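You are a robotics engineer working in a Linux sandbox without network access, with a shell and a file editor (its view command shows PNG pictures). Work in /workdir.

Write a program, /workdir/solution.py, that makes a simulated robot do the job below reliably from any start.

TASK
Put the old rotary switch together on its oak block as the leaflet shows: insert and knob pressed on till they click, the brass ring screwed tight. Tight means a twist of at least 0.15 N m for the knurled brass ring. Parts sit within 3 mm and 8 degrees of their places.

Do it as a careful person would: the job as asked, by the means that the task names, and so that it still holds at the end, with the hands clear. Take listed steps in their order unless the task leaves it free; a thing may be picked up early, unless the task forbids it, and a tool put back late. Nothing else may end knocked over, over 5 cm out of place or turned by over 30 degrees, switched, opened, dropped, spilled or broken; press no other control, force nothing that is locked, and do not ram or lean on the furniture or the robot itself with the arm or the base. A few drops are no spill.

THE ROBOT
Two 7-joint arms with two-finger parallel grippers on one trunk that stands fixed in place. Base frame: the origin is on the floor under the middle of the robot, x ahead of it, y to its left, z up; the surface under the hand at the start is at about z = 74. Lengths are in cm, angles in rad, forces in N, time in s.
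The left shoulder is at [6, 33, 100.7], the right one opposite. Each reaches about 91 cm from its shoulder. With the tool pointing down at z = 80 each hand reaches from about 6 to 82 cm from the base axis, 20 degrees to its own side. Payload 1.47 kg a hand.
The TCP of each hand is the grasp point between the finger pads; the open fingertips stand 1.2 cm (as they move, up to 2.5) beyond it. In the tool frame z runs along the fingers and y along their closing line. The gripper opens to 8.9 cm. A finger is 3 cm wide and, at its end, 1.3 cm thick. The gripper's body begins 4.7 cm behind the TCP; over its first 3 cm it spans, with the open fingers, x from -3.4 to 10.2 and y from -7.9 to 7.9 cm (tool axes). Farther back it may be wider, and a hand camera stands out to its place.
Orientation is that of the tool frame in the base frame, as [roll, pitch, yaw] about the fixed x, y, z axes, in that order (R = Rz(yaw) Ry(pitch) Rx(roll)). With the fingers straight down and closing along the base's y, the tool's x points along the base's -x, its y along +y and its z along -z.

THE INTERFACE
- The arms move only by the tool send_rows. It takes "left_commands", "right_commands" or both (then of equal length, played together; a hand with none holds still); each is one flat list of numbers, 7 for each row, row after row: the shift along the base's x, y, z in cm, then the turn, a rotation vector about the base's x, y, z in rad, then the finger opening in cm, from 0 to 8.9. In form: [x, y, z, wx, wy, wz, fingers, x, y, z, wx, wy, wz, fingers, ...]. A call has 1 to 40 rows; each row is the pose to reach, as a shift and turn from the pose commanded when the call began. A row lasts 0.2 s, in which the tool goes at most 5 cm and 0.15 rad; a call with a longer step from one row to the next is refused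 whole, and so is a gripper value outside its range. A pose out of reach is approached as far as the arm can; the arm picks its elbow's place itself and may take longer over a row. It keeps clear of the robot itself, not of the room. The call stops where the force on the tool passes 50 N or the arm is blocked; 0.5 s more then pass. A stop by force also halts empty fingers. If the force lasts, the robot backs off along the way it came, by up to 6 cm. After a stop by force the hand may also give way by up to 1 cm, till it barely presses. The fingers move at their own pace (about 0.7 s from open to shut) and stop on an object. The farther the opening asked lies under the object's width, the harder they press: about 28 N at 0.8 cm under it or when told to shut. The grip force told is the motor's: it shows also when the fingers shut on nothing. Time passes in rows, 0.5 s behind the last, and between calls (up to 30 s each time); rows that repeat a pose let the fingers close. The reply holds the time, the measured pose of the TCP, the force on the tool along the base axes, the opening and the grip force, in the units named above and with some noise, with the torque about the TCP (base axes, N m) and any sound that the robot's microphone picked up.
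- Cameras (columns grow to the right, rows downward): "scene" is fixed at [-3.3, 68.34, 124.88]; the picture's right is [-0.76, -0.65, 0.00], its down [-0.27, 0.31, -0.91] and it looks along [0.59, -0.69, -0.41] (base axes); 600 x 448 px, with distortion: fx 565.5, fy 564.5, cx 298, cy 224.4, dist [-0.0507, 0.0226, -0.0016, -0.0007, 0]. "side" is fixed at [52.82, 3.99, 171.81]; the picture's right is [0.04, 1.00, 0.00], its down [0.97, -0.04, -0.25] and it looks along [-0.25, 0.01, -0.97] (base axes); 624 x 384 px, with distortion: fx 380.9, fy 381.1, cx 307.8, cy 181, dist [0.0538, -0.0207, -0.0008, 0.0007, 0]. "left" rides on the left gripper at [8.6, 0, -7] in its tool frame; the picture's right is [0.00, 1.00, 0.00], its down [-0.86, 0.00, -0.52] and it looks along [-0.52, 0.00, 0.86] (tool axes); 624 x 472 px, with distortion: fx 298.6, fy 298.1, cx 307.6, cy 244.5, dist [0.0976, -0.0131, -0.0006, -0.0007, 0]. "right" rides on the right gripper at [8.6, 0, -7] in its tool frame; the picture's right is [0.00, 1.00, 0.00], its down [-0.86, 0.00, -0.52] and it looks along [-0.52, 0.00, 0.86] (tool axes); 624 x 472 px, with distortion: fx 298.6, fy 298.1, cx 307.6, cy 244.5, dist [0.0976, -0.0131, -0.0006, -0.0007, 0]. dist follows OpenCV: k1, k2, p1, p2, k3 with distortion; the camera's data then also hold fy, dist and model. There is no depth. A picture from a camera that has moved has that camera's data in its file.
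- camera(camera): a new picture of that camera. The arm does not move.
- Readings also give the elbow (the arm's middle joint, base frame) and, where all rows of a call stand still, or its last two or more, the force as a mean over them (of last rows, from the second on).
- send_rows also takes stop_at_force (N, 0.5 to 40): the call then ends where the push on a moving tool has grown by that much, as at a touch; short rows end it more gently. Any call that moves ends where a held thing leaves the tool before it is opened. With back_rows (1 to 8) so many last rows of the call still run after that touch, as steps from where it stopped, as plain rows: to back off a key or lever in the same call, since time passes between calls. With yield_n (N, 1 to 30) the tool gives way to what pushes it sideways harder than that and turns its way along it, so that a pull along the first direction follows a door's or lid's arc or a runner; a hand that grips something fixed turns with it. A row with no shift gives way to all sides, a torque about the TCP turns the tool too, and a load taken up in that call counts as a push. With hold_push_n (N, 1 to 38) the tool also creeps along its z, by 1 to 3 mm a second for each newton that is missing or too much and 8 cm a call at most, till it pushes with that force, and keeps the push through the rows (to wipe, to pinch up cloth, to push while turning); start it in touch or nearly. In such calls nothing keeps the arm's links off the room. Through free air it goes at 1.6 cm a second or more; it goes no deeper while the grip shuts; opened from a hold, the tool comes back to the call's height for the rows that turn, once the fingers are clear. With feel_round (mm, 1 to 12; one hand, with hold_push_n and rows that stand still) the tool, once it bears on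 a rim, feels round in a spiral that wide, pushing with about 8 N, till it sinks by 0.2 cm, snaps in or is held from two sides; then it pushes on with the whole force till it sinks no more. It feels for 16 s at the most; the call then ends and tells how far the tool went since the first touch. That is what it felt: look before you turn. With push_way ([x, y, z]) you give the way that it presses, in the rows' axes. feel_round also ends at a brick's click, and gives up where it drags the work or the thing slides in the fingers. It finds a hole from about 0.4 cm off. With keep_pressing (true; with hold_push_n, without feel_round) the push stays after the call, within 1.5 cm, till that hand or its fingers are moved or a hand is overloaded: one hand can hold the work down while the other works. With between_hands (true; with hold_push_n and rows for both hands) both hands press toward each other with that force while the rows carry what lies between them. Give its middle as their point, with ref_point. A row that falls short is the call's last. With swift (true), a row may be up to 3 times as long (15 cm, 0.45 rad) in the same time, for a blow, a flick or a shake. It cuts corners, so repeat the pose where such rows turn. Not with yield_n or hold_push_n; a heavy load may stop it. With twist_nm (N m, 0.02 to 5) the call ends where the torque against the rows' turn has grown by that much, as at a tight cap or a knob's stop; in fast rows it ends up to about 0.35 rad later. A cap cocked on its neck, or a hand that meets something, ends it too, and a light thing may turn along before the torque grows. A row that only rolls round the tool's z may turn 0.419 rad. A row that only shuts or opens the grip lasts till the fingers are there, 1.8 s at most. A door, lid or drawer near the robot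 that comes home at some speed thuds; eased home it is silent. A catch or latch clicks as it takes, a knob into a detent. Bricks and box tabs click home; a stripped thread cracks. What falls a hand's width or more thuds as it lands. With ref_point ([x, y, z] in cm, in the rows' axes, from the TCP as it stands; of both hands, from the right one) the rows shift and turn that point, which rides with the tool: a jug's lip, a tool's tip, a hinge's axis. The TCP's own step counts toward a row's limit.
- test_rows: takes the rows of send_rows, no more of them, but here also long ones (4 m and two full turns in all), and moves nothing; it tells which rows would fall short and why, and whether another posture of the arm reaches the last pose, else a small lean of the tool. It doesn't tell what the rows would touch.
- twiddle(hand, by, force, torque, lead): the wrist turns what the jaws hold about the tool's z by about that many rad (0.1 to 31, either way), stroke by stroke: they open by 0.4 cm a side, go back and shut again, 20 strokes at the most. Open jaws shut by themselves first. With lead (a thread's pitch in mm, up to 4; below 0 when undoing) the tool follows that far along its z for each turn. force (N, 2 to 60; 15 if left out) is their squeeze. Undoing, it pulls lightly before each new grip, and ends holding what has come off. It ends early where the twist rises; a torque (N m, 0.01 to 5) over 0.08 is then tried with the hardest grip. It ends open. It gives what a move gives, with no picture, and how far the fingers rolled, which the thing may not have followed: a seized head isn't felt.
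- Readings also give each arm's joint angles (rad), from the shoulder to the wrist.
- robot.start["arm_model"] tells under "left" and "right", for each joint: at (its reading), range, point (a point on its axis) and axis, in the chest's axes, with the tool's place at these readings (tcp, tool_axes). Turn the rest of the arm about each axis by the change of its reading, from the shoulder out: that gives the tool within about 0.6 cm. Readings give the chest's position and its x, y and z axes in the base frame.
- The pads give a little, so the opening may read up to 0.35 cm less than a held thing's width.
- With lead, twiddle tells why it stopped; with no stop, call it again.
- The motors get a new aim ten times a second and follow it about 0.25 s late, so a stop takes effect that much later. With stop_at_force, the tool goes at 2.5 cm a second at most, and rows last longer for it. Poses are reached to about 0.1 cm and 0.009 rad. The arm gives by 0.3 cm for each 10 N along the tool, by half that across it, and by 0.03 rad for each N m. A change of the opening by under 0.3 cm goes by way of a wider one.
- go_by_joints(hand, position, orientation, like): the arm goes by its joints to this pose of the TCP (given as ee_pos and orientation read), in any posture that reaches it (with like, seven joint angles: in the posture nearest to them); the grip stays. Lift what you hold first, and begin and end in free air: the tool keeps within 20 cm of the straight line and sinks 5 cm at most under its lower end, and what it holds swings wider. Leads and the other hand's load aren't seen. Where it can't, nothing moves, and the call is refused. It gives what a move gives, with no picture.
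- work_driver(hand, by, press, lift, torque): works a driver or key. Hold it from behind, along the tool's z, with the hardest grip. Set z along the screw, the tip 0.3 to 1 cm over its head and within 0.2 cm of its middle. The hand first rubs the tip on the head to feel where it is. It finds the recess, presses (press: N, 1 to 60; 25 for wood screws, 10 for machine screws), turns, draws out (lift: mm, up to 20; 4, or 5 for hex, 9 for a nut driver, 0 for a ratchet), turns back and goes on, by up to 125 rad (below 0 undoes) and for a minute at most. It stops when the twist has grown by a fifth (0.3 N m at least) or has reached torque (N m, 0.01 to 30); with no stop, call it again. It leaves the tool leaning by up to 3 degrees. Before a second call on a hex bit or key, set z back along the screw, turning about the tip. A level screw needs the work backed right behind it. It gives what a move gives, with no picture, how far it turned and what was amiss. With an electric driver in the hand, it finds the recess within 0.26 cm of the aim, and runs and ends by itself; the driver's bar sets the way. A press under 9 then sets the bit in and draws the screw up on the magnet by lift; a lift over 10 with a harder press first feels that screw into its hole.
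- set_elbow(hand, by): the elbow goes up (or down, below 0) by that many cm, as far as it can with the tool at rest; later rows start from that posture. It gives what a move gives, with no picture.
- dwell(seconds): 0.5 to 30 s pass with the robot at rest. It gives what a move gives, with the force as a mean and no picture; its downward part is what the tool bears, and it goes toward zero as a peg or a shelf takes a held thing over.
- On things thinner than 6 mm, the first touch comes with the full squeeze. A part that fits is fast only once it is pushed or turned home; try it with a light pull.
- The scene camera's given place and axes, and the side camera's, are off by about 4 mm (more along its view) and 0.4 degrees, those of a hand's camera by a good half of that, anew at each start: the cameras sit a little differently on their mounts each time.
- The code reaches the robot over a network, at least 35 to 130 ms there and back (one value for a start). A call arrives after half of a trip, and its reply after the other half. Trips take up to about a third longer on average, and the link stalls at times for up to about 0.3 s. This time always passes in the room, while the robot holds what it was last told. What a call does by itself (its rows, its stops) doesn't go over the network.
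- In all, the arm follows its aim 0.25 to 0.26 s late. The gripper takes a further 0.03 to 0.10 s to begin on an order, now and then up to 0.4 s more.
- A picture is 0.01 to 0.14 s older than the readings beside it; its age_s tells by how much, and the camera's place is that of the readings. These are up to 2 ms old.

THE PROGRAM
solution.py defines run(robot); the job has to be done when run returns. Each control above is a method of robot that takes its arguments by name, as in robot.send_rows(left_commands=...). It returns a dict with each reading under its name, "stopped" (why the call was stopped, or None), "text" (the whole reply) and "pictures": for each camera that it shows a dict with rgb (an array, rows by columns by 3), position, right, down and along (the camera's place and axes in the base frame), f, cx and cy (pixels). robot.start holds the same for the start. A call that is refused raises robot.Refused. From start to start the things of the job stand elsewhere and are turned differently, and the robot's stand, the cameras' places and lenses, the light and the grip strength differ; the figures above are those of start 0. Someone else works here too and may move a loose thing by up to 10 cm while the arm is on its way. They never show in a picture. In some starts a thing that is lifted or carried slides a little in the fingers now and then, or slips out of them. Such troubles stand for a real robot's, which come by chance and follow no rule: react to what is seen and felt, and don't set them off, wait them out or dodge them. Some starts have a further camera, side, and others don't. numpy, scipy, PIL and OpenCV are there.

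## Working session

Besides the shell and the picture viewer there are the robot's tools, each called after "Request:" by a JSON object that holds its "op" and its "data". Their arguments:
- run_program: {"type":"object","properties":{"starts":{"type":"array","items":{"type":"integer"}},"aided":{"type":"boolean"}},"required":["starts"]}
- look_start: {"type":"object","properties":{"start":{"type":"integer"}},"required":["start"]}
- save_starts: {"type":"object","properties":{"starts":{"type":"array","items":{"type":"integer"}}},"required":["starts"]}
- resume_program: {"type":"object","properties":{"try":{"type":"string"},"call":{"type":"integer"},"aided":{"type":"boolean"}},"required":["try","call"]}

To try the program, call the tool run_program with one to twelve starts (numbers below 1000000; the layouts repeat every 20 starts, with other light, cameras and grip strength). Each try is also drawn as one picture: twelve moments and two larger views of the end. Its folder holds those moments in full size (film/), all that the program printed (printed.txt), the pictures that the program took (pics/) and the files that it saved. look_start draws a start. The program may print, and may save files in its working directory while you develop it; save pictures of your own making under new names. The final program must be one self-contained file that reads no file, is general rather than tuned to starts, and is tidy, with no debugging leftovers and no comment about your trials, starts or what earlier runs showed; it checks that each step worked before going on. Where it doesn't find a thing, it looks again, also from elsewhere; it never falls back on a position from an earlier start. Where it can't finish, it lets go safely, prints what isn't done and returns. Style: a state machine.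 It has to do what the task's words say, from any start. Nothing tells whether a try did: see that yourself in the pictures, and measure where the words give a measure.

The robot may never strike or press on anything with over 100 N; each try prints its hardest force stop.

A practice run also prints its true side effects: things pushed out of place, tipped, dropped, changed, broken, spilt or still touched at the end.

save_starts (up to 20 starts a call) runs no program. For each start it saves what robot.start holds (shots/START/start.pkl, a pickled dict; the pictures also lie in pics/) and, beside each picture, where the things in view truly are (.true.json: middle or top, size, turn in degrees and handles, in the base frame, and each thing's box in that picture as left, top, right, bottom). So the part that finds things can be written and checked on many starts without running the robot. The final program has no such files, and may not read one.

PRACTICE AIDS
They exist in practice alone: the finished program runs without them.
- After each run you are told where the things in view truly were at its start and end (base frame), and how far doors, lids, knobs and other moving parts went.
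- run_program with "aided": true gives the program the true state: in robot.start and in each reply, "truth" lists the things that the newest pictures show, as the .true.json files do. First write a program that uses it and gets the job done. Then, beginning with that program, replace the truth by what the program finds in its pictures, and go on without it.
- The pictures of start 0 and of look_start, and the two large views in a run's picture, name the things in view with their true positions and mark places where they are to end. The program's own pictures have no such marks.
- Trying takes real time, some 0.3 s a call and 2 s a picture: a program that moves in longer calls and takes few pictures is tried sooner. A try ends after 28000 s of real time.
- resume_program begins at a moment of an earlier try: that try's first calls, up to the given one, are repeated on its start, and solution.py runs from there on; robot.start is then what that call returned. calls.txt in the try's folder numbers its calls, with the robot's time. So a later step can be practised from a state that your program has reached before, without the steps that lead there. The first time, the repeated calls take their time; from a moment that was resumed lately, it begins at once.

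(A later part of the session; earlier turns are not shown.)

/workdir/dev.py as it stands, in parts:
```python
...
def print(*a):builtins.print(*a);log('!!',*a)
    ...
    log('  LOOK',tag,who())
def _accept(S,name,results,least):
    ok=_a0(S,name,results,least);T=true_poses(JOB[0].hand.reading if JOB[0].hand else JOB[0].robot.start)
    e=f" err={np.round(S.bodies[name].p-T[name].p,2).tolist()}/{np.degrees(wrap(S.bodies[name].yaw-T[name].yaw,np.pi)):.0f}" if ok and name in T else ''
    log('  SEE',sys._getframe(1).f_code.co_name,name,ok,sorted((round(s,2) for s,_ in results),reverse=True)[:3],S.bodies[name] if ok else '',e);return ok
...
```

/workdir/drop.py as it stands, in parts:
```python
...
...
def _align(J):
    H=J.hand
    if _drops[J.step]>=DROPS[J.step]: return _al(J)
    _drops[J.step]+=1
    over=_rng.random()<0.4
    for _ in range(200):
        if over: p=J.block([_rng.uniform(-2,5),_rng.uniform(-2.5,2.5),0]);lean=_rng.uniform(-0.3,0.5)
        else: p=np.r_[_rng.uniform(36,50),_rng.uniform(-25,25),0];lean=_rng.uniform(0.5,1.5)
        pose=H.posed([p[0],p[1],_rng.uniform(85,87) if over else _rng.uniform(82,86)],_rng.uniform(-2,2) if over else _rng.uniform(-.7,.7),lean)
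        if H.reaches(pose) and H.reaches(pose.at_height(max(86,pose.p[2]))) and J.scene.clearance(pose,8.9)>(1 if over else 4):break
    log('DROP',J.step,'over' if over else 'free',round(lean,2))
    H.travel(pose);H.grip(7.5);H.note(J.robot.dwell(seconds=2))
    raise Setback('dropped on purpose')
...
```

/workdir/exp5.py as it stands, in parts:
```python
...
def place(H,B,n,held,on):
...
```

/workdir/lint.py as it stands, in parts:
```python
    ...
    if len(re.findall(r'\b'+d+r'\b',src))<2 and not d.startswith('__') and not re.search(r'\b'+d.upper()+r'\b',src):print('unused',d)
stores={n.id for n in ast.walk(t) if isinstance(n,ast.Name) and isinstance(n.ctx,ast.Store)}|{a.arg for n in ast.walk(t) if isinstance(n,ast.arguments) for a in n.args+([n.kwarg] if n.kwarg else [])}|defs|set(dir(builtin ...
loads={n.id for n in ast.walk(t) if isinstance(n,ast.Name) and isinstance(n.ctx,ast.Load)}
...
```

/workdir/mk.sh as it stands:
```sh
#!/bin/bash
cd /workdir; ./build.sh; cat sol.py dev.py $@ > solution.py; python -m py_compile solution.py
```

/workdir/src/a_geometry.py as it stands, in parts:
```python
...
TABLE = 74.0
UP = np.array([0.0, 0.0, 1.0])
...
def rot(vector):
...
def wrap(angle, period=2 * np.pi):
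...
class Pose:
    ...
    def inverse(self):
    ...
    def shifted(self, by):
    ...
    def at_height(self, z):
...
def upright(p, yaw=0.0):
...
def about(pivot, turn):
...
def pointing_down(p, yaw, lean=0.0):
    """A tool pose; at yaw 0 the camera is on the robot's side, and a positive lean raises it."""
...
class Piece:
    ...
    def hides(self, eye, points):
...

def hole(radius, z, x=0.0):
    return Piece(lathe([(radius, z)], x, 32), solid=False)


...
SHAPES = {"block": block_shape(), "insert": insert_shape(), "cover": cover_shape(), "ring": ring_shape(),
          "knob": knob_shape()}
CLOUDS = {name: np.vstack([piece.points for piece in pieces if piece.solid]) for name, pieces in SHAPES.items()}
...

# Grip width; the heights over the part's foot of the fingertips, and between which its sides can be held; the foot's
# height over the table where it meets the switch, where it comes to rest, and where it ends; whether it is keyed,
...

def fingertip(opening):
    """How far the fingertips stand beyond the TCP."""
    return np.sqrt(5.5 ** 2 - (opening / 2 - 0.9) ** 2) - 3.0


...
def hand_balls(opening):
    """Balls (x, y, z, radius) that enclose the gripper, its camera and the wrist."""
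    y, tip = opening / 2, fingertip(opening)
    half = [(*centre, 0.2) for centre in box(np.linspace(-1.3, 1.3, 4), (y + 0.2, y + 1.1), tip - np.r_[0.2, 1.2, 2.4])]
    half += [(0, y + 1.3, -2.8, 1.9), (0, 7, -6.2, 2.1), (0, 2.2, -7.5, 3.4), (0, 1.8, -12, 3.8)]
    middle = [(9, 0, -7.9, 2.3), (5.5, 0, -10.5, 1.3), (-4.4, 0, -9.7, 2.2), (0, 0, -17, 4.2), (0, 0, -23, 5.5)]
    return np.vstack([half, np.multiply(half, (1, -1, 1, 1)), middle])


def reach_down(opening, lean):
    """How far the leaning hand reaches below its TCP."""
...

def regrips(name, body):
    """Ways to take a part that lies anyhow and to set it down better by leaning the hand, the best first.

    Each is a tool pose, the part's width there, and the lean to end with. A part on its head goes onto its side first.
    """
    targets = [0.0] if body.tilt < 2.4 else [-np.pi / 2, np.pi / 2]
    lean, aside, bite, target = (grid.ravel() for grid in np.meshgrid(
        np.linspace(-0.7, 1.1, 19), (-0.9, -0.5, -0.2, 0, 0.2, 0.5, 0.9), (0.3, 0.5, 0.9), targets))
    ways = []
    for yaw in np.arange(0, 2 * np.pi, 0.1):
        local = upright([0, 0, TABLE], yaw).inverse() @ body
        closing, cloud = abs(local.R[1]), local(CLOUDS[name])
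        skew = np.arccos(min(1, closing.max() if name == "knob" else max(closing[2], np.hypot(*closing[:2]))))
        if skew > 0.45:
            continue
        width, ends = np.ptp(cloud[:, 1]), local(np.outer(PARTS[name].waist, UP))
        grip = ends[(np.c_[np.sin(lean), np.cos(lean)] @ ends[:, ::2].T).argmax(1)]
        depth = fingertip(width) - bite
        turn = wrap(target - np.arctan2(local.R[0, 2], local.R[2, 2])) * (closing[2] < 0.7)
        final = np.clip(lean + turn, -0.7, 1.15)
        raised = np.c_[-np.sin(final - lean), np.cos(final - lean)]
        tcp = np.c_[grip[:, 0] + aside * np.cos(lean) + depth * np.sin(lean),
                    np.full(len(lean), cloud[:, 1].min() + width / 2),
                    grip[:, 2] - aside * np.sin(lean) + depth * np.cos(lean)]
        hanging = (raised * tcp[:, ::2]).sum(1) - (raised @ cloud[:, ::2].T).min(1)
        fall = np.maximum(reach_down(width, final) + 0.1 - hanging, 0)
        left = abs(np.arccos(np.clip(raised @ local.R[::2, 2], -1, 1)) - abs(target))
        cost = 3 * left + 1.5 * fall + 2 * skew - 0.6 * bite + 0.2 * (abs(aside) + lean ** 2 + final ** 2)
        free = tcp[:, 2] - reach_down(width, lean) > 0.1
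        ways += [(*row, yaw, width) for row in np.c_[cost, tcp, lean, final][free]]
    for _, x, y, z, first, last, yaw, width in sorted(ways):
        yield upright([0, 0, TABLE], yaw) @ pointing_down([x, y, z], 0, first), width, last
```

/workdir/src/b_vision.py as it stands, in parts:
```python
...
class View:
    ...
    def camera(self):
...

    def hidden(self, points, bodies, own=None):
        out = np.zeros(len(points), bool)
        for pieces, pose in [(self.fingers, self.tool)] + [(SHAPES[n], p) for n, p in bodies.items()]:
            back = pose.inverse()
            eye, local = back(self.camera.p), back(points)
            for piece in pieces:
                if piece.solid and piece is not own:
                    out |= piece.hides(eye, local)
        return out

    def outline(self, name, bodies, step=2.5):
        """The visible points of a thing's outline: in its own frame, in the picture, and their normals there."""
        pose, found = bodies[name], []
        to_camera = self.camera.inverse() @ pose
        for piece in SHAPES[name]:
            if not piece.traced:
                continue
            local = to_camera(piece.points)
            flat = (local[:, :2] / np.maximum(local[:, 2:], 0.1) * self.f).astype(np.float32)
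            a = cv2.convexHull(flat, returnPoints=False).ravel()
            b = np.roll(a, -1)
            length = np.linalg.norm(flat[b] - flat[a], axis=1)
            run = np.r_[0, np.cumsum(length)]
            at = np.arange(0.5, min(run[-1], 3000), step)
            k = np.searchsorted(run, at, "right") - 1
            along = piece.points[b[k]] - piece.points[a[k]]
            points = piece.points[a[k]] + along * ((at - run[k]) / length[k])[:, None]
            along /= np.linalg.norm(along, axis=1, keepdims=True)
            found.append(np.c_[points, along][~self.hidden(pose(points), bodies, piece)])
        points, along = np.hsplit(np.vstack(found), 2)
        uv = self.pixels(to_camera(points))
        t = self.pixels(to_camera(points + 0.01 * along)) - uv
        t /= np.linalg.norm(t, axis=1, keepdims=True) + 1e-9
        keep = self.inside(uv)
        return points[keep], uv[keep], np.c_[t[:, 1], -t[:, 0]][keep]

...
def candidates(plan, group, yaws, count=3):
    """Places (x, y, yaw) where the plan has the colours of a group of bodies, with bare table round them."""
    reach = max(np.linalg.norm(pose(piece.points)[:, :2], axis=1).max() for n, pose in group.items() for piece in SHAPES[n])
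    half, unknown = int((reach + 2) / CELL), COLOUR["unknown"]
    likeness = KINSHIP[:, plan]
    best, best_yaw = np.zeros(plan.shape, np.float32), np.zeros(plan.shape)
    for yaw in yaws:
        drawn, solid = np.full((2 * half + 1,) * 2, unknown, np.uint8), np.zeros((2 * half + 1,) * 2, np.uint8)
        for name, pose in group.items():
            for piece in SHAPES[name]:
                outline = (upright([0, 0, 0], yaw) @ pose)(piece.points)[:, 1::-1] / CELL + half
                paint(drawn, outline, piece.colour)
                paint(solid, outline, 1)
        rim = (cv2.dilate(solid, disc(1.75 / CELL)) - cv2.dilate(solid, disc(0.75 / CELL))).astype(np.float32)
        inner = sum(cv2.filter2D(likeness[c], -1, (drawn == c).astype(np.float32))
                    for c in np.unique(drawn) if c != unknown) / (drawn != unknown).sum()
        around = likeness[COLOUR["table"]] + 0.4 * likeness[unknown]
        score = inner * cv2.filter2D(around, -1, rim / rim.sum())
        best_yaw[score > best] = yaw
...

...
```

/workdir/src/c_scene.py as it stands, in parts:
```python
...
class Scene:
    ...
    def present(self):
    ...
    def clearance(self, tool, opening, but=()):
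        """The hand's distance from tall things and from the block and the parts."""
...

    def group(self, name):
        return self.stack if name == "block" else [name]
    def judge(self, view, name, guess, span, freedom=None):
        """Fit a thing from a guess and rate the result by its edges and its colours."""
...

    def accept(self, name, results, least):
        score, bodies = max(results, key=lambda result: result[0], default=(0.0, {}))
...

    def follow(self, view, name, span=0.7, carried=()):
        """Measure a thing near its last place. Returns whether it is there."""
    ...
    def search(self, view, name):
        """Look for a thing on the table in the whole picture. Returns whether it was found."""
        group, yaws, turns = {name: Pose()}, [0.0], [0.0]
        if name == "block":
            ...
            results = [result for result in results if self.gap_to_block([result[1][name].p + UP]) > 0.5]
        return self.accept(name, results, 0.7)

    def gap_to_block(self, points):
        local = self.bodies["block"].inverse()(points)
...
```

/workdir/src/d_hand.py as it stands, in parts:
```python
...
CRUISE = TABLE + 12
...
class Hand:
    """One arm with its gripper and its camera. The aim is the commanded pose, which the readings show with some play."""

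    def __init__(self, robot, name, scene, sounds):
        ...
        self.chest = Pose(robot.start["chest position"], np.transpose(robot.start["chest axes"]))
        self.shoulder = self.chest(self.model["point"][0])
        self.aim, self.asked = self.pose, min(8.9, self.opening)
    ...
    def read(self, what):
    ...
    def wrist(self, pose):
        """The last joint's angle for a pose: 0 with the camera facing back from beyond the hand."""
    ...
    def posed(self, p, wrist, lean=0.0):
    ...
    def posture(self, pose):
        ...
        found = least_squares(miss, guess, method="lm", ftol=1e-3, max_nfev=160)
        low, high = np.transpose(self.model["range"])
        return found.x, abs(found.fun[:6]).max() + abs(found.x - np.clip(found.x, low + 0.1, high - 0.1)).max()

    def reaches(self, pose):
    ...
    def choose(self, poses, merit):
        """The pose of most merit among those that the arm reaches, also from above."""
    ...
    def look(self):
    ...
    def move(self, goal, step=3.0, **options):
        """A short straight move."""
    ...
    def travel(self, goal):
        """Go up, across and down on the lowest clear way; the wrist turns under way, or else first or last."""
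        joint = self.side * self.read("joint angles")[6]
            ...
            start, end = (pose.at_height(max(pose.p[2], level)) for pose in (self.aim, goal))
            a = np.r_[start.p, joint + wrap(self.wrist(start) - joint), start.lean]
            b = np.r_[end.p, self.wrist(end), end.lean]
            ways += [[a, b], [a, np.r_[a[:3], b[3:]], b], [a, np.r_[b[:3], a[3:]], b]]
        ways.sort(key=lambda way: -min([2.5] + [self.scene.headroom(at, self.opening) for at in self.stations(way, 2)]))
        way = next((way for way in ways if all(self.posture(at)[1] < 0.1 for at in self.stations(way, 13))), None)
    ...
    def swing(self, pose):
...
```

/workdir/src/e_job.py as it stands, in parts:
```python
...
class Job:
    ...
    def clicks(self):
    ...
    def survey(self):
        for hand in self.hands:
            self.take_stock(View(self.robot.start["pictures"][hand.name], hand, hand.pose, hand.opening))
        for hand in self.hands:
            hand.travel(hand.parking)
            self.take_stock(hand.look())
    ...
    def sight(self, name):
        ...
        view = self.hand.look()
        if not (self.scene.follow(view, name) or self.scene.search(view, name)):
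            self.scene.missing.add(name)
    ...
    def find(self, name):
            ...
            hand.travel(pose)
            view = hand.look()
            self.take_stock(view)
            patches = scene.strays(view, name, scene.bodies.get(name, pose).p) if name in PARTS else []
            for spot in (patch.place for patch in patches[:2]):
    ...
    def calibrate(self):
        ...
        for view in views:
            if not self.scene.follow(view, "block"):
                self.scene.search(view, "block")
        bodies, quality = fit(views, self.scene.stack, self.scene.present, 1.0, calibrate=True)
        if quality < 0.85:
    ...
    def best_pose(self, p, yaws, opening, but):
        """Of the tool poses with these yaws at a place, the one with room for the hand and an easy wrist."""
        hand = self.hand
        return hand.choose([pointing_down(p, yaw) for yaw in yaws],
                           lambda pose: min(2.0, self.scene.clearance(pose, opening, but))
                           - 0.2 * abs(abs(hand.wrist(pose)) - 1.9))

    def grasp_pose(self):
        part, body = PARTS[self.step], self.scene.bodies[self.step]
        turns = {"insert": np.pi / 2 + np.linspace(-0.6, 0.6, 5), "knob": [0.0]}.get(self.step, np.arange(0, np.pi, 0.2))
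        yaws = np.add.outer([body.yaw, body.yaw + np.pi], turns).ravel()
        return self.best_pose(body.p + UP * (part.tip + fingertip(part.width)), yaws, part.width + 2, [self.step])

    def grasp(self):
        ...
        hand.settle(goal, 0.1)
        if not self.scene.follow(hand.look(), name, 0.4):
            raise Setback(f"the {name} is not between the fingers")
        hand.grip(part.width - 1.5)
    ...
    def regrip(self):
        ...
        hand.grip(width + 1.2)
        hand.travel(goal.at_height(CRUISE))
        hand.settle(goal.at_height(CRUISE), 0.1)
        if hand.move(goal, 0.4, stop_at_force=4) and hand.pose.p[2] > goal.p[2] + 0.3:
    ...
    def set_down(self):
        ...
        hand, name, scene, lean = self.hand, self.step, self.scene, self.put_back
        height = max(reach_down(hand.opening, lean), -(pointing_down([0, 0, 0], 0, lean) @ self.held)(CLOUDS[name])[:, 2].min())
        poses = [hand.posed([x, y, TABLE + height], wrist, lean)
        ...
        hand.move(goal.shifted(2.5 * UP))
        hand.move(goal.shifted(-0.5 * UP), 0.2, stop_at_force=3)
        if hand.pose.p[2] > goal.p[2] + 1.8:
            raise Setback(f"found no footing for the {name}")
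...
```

View /workdir/tmp/g.png

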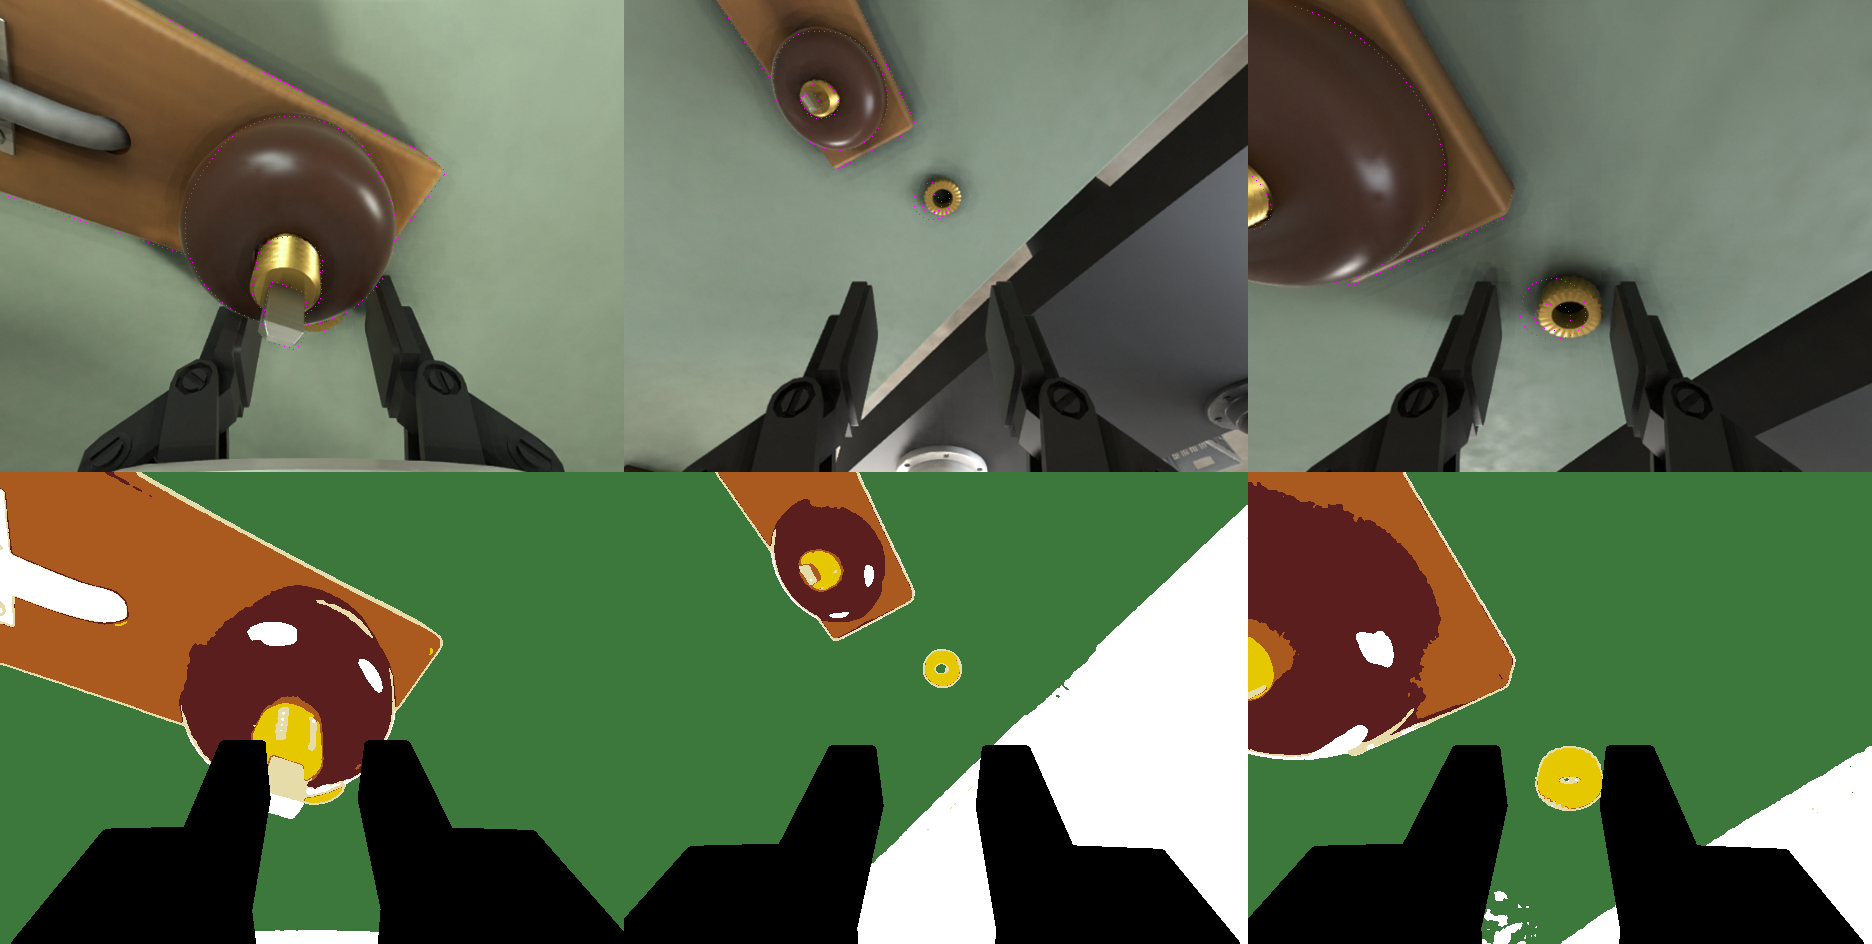

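```bash
cd /workdir && python - <<'E'
p='src/a_geometry.py';s=open(p).read()
s=s.replace("(0, 0, -17, 4.2), (0, 0, -23, 5.5)]","(0, 0, -17, 4.2), (0, 0, -25, 9.0)]")
a=s.index("def regrips(")
s=s[:a]+'''def regrips(name, body):
    """Ways to take a part that lies anyhow and to set it down better by leaning the hand, the best first.

    Each is a tool pose, the part's width there, and the lean to end with. A part on its head goes onto its side
    first; but the cover would roll back from there, so it is turned until it tips upright by itself.
    """
    wanted, cloud = np.pi / 2 * (body.tilt > 2.6 and name != "cover"), CLOUDS[name]
    leans = np.linspace(-0.9, 1.4, 24)
    first, aside, bite = (grid.reshape(-1, 1) for grid in np.meshgrid(
        leans[:-2], (-1.1, -0.8, -0.4, 0, 0.4, 0.8, 1.1), (0.3, 0.5, 0.9)))
    along, across = np.c_[np.sin(first), np.cos(first)], np.c_[np.cos(first), -np.sin(first)]
    raised = np.stack([np.sin(first - leans), np.cos(first - leans)], -1)
    ways = []
    for yaw in np.arange(0, 2 * np.pi, 0.1):
        local = upright([0, 0, TABLE], yaw).inverse() @ body
        closing, points = abs(local.R[1]), local(cloud)
        skew = np.arccos(min(1, closing.max() if name == "knob" else max(closing[2], np.hypot(*closing[:2]))))
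        if skew > 0.45:
            continue
        width, ends = np.ptp(points[:, 1]), local(np.outer(PARTS[name].waist, UP))[:, ::2]
        tcp = ends[(along @ ends.T).argmax(1)] + aside * across + (fingertip(width) - bite) * along
        hanging = (raised * tcp[:, None]).sum(2) - (raised @ points[:, ::2].T).min(2)
        fall = np.maximum(reach_down(width, leans) + 0.1 - hanging, 0)
        left = abs(np.arccos(np.clip(raised @ local.R[::2, 2], -1, 1)) - wanted)
        cost = (3 * left + 30 * np.maximum(left - PARTS[name].tipping, 0) + 1.5 * fall + 2 * skew - 0.6 * bite
                + 0.5 * aside ** 2 + 0.2 * (first ** 2 + leans ** 2))
        free = tcp[:, 1:] - reach_down(width, first) > 0.1
        ways += [(*row, points[:, 1].min() + width / 2, yaw, width)
                 for row in np.c_[cost.min(1), tcp, first, leans[cost.argmin(1)]][free[:, 0]]]
    for _, x, z, lean, final, y, yaw, width in sorted(ways):
        yield upright([0, 0, TABLE], yaw) @ pointing_down([x, y, z], 0, lean), width, final
'''
a=s.index("# Grip width;");b=s.index("def fingertip")
s=s[:a]+'''# Grip width; the heights over the part's foot of the fingertips, and between which its sides can be held; the tilt
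# from which it still rights itself; the foot's height over the table where it meets the switch, where it comes to
# rest, and where it ends; whether it is keyed, so that it fits two ways only and clicks.
Part = namedtuple("Part", "width tip waist tipping entry rest seat keyed")
PARTS = {"insert": Part(4.6, 0.35, (0.2, 1.4), 0.75, 3.1, 2.0, 2.0, True),
         "cover": Part(5.3, 0.35, (0.1, 1.1), 0.75, 6.9, 2.0, 2.0, False),
         "ring": Part(2.55, 0.2, (0.08, 0.82), 0.6, 6.9, 5.3, 4.7, False),
         "knob": Part(1.0, 1.0, (1.4, 2.0), 0.3, 6.9, 5.7, 5.7, True)}


'''+s[b:]
s=s.replace('''def hole(radius''','''def screened(eye, points, bodies, own=None):
    """Which of the points a solid piece hides from the eye; the bodies are pairs of pieces and their pose."""
    out = np.zeros(len(points), bool)
    for pieces, pose in bodies:
        back = pose.inverse()
        for piece in pieces:
            if piece.solid and piece is not own:
                out |= piece.hides(back(eye), back(points))
    return out


def hole(radius''')
open(p,'w').write(s)

p='src/b_vision.py';s=open(p).read()
a=s.index("    def hidden(self");b=s.index("    def outline(self")
s=s[:a]+'''    def hidden(self, points, bodies, own=None):
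        screens = [(self.fingers, self.tool)] + [(SHAPES[name], pose) for name, pose in bodies.items()]
        return screened(self.camera.p, points, screens, own)

'''+s[b:]
s=s.replace('''    reach = max(np.linalg.norm(pose(piece.points)[:, :2], axis=1).max() for n, pose in group.items() for piece in SHAPES[n])''','''    reach = max(np.linalg.norm(pose(CLOUDS[name])[:, :2], axis=1).max() for name, pose in group.items())''')
open(p,'w').write(s)

p='src/c_scene.py';s=open(p).read()
a=s.index("    def follow(self");b=s.index('        group, yaws, turns = {name: Pose()}')
s=s[:a]+'''    def fits_near(self, view, name, span=0.7, carried=()):
        """Rated fits of a thing near its last place."""
        results = []
        for turn in (0, -0.1, 0.1) if name == "block" else (0,):
            motion = about(self.bodies[name].p, UP * turn)
            guess = dict(carried, **{n: motion @ self.bodies[n] for n in self.group(name)})
            results.append(self.judge(view, name, guess, span))
            if results[-1][0] > 0.8:
                break
        return results

    def fits_anywhere(self, view, name):
        """Good fits of a thing that stands on the table, from all over the picture."""
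'''+s[b:]
s=s.replace('''        return self.accept(name, results, 0.7)

    def gap_to''','''        return [result for result in results if result[0] > 0.7]

    def follow(self, view, name, **options):
        """Measure a thing near its last place. Returns whether it is there."""
        return self.accept(name, self.fits_near(view, name, **options))

    def search(self, view, name):
        """Measure a thing near its last place, or else wherever it stands. Returns whether it was found."""
        results = [] if name in self.missing else self.fits_near(view, name)
        if all(score < 0.8 for score, _ in results):
            results += self.fits_anywhere(view, name)
        return self.accept(name, results)

    def gap_to''')
s=s.replace("def accept(self, name, results, least):","def accept(self, name, results, least=0.55):")
s=s.replace('''    def group(self, name):''','''    def in_sight(self, eye, point, but):
        return not screened(eye, point[None], [(SHAPES[n], pose) for n, pose in self.present.items() if n not in but])[0]

    def group(self, name):''')
open(p,'w').write(s)

p='src/d_hand.py';s=open(p).read()
s=s.replace('''        low, high = np.transpose(self.model["range"])
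        return found.x, abs(found.fun[:6]).max() + abs(found.x - np.clip(found.x, low + 0.1, high - 0.1)).max()
''','''        return found.x, abs(found.fun[:6]).max() + abs(found.x - np.clip(found.x, *self.limits.T)).max()
''')
s=s.replace('''        self.shoulder = self.chest(''','''        self.limits = np.array(self.model["range"]) + (0.1, -0.1)
        self.limits[4:6] = (-1.6, 1.6), (0.15, 2.6)  # keep the wrist from flipping
        self.shoulder = self.chest(''')
s=s.replace('''"""Go up, across and down on the lowest clear way; the wrist turns under way, or else first or last."""''','''"""Go up, across and down on the lowest clear way, with little lean; the wrist turns under way, first or last."""''')
s=s.replace('''            a = np.r_[start.p, joint + wrap(self.wrist(start) - joint), start.lean]
            b = np.r_[end.p, self.wrist(end), end.lean]
            ways += [[a, b], [a, np.r_[a[:3], b[3:]], b], [a, np.r_[b[:3], a[3:]], b]]
''','''            first = np.r_[start.p, joint + wrap(self.wrist(start) - joint), start.lean]
            last = np.r_[end.p, self.wrist(end), end.lean]
            a, b = (np.r_[corner[:4], corner[4] * (abs(corner[4]) < 0.38)] for corner in (first, last))
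            ways += [[first, a, *via, b, last] for via in ([], [np.r_[a[:3], b[3:]]], [np.r_[b[:3], a[3:]]])]
''')
s=s.replace('''    """One arm with its gripper and its camera. The aim is the commanded pose, which the readings show with some play."""''','''    """One arm with its gripper and camera. The aim is the commanded pose, which the readings show with some play."""''')
open(p,'w').write(s)

p='src/e_job.py';s=open(p).read()
s=s.replace('''        for hand in self.hands:
            hand.travel(hand.parking)
''','''        for hand in self.hands:
            hand.swing(hand.aim)  # draws the elbow in
            hand.travel(hand.parking)
''')
s=s.replace("if not (self.scene.follow(view, name) or self.scene.search(view, name)):","if not self.scene.search(view, name):")
s=s.replace('''            if not self.scene.follow(view, "block"):
                self.scene.search(view, "block")
''','''            self.scene.search(view, "block")
''')
s=s.replace('''        """Of the tool poses with these yaws at a place, the one with room for the hand and an easy wrist."""
        hand = self.hand
        return hand.choose([pointing_down(p, yaw) for yaw in yaws],
                           lambda pose: min(2.0, self.scene.clearance(pose, opening, but))
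                           - 0.2 * abs(abs(hand.wrist(pose)) - 1.9))
''','''        """Of the tool poses with these yaws at a place, the one with room, a view of the tips and an easy wrist."""
        hand, scene = self.hand, self.scene

        def merit(pose):
            room = min(2.0, scene.clearance(pose, opening, but))
            sees = room > 0.1 and scene.in_sight(pose(hand.mount.p), pose([0, 0, 2.4]), but)
            return room + 2 * sees - 0.2 * abs(abs(hand.wrist(pose)) - 1.9)

        return hand.choose([pointing_down(p, yaw) for yaw in yaws], merit)
''')
s=s.replace('''        if not self.scene.follow(hand.look(), name, 0.4):
''','''        view = hand.look()
        if not self.scene.follow(view, name, span=0.4) and self.scene.in_sight(view.camera.p, bodies[name].p, [name]):
''')
s=s.replace('''        turns = {"insert": np.pi / 2 + np.linspace(-0.6, 0.6, 5), "knob": [0.0]}.get(self.step, np.arange(0, np.pi, 0.2))
        yaws = np.add.outer([body.yaw, body.yaw + np.pi], turns).ravel()
''','''        keyed = {"insert": np.pi / 2 + np.linspace(-0.6, 0.6, 5), "knob": [0.0]}
        yaws = np.add.outer([body.yaw, body.yaw + np.pi], keyed.get(self.step, np.arange(0, np.pi, 0.2))).ravel()
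''')
a=s.index("        height = max(reach_down(hand.opening, lean)");b=s.index("        hand.travel(goal.at_height(CRUISE))\n        hand.move(goal.shifted(2.5")
s=s[:a]+'''        hanging = -(pointing_down([0, 0, 0], 0, lean) @ self.held)(CLOUDS[name])[:, 2].min()
        height = TABLE + max(hanging, reach_down(hand.opening, lean) + 0.2)
        poses = [hand.posed([x, y, height], wrist, lean)
                 for x in range(34, 56, 4) for y in range(-32, 33, 4) for wrist in (-2.0, -1.3, 1.3, 2.0)]
        goal = hand.choose(poses, lambda pose: min(5, scene.clearance(pose, 8.9), scene.clearance(pose, 0))
                           - 0.3 * max(0, abs(pose.p[1]) - 12) - 0.1 * abs(pose.p[0] - 45)
                           - 0.02 * np.linalg.norm(pose.p - hand.aim.p))
'''+s[b:]
s=s.replace("        hand.move(goal.shifted(-0.5 * UP), 0.2, stop_at_force=3)\n","        hand.move(goal.shifted(-0.4 * UP), 0.2, stop_at_force=3)\n")
open(p,'w').write(s)
s=open('dev.py').read()
s=s.replace("def _accept(S,name,results,least):","def _accept(S,name,results,least=0.55):")
open('dev.py','w').write(s)
s=open('lint.py').read().replace("isinstance(n,ast.ExceptHandler)}","isinstance(n,ast.ExceptHandler) and n.name}");open('lint.py','w').write(s)
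E
./build.sh; python lint.py;  awk 'length>120{print FILENAME":"FNR": "length}' src/*.py
cat > tr.py <<'E'
import time,numpy as np,sol as M,itertools
for n,tilt,ax in(('insert',2.16,0),('insert',1.57,0),('cover',np.pi,0),('ring',np.pi,0),('ring',1.57,0),('knob',1.36,0),('knob',1.57,1),('knob',np.pi,0),('knob',1.1,1)):
    R=M.rot(M.UP*.4)@M.rot(np.eye(3)[ax]*tilt);b=M.Pose([45,0,0],R);b.p[2]=74-b(M.CLOUDS[n])[:,2].min()
    t=time.time()
    for g,w,f in itertools.islice(M.regrips(n,b),0,9,8):
        held=g.inverse()@b;e=M.pointing_down([0,0,0],0,f)@held
        print(n,round(tilt,2),'lean',round(g.lean,1),'->',round(f,1),'w',round(w,2),'z',round(g.p[2]-74,2),'held',held.p.round(2),'tilt',round(np.degrees(e.tilt)),'fall',round(M.reach_down(w,f)+e(M.CLOUDS[n])[:,2].min(),2),f'{time.time()-t:.1f}s')
E
python tr.py
```

```text
undefined set()
never read {'CHECK', '_'}
src/c_scene.py:90: 121
src/d_hand.py:181: 121
insert 2.16 lean -0.7 -> 1.2 w 4.63 z 2.81 held [-1.79 -0.02  1.57] tilt 15 fall -0.03 0.5s
insert 2.16 lean -0.8 -> 1.1 w 4.63 z 3.54 held [-0.97 -0.02  2.11] tilt 15 fall -0.08 0.5s
insert 1.57 lean 0.9 -> -0.7 w 4.62 z 2.87 held [ 1.27 -0.01  2.51] tilt 2 fall -0.16 0.8s
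insert 1.57 lean 0.9 -> -0.6 w 4.62 z 3.18 held [ 0.87 -0.01  2.51] tilt 4 fall -0.04 0.8s
cover 3.14 lean -0.9 -> 1.4 w 5.4 z 4.64 held [1.02 0.   1.83] tilt 48 fall 3.57 1.4s
cover 3.14 lean -0.9 -> 1.4 w 5.4 z 4.64 held [1.02 0.   1.83] tilt 48 fall 3.57 1.4s
ring 3.14 lean 1.1 -> -0.4 w 2.59 z 2.52 held [-0.73  0.    2.15] tilt 94 fall -0.24 0.6s
ring 3.14 lean 1.1 -> -0.4 w 2.59 z 2.52 held [-0.73  0.    2.15] tilt 94 fall -0.24 0.6s
ring 1.57 lean 1.1 -> -0.4 w 2.6 z 2.65 held [-0.03 -0.01  2.92] tilt 4 fall 0.05 0.4s
ring 1.57 lean 1.0 -> -0.3 w 2.6 z 2.71 held [ 0.04 -0.01  2.68] tilt 15 fall -0.13 0.4s
knob 1.36 lean 0.7 -> -0.7 w 4.01 z 2.88 held [ 0.83 -0.02  3.07] tilt 2 fall -0.21 0.4s
knob 1.36 lean -0.6 -> 0.8 w 4.03 z 2.94 held [-0.98 -0.05  2.94] tilt 3 fall -0.14 0.4s
knob 1.57 lean 0.9 -> -0.7 w 2.18 z 2.99 held [1.24 0.   3.16] tilt 2 fall -0.46 0.4s
knob 1.57 lean -0.7 -> 0.9 w 2.2 z 3.22 held [-1.53  0.01  2.88] tilt 3 fall -0.4 0.4s
knob 3.14 lean -0.6 -> 1.0 w 2.18 z 2.96 held [-0.39  0.    0.84] tilt 88 fall -0.21 0.4s
knob 3.14 lean -0.7 -> 0.9 w 2.18 z 3.03 held [-0.5   0.    1.13] tilt 88 fall -0.41 0.4s
knob 1.1 lean 0.6 -> -0.5 w 2.18 z 3.42 held [0.96 0.   3.35] tilt 0 fall -0.56 0.2s
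knob 1.1 lean 1.0 -> -0.1 w 2.18 z 2.96 held [0.2  0.   3.59] tilt 0 fall -0.97 0.2s
```

```bash
cd /workdir && python - <<'E'
s=open('drop.py').read()
s=s.replace("_rng.uniform(-.7,.7),lean)","_rng.uniform(1,2.1)*_rng.choice([-1,1]),lean)").replace("lean=_rng.uniform(0.5,1.5)","lean=_rng.uniform(0.6,1.4)").replace("_rng.uniform(36,50)","_rng.uniform(40,52)")
open('drop.py','w').write(s)
p='src/c_scene.py';s=open(p).read()
s=s.replace('''        return not screened(eye, point[None], [(SHAPES[n], pose) for n, pose in self.present.items() if n not in but])[0]
''','''        screens = [(SHAPES[name], pose) for name, pose in self.present.items() if name not in but]
        return not screened(eye, point[None], screens)[0]
''')
open(p,'w').write(s)
p='src/d_hand.py';s=open(p).read()
s=s.replace('''"""Go up, across and down on the lowest clear way, with little lean; the wrist turns under way, first or last."""''','''"""Go up, across and down on the lowest clear way, barely leaning; the wrist turns under way, first or last."""''')
open(p,'w').write(s)
E
./mk.sh drop.py
```

```text
(no output)
```

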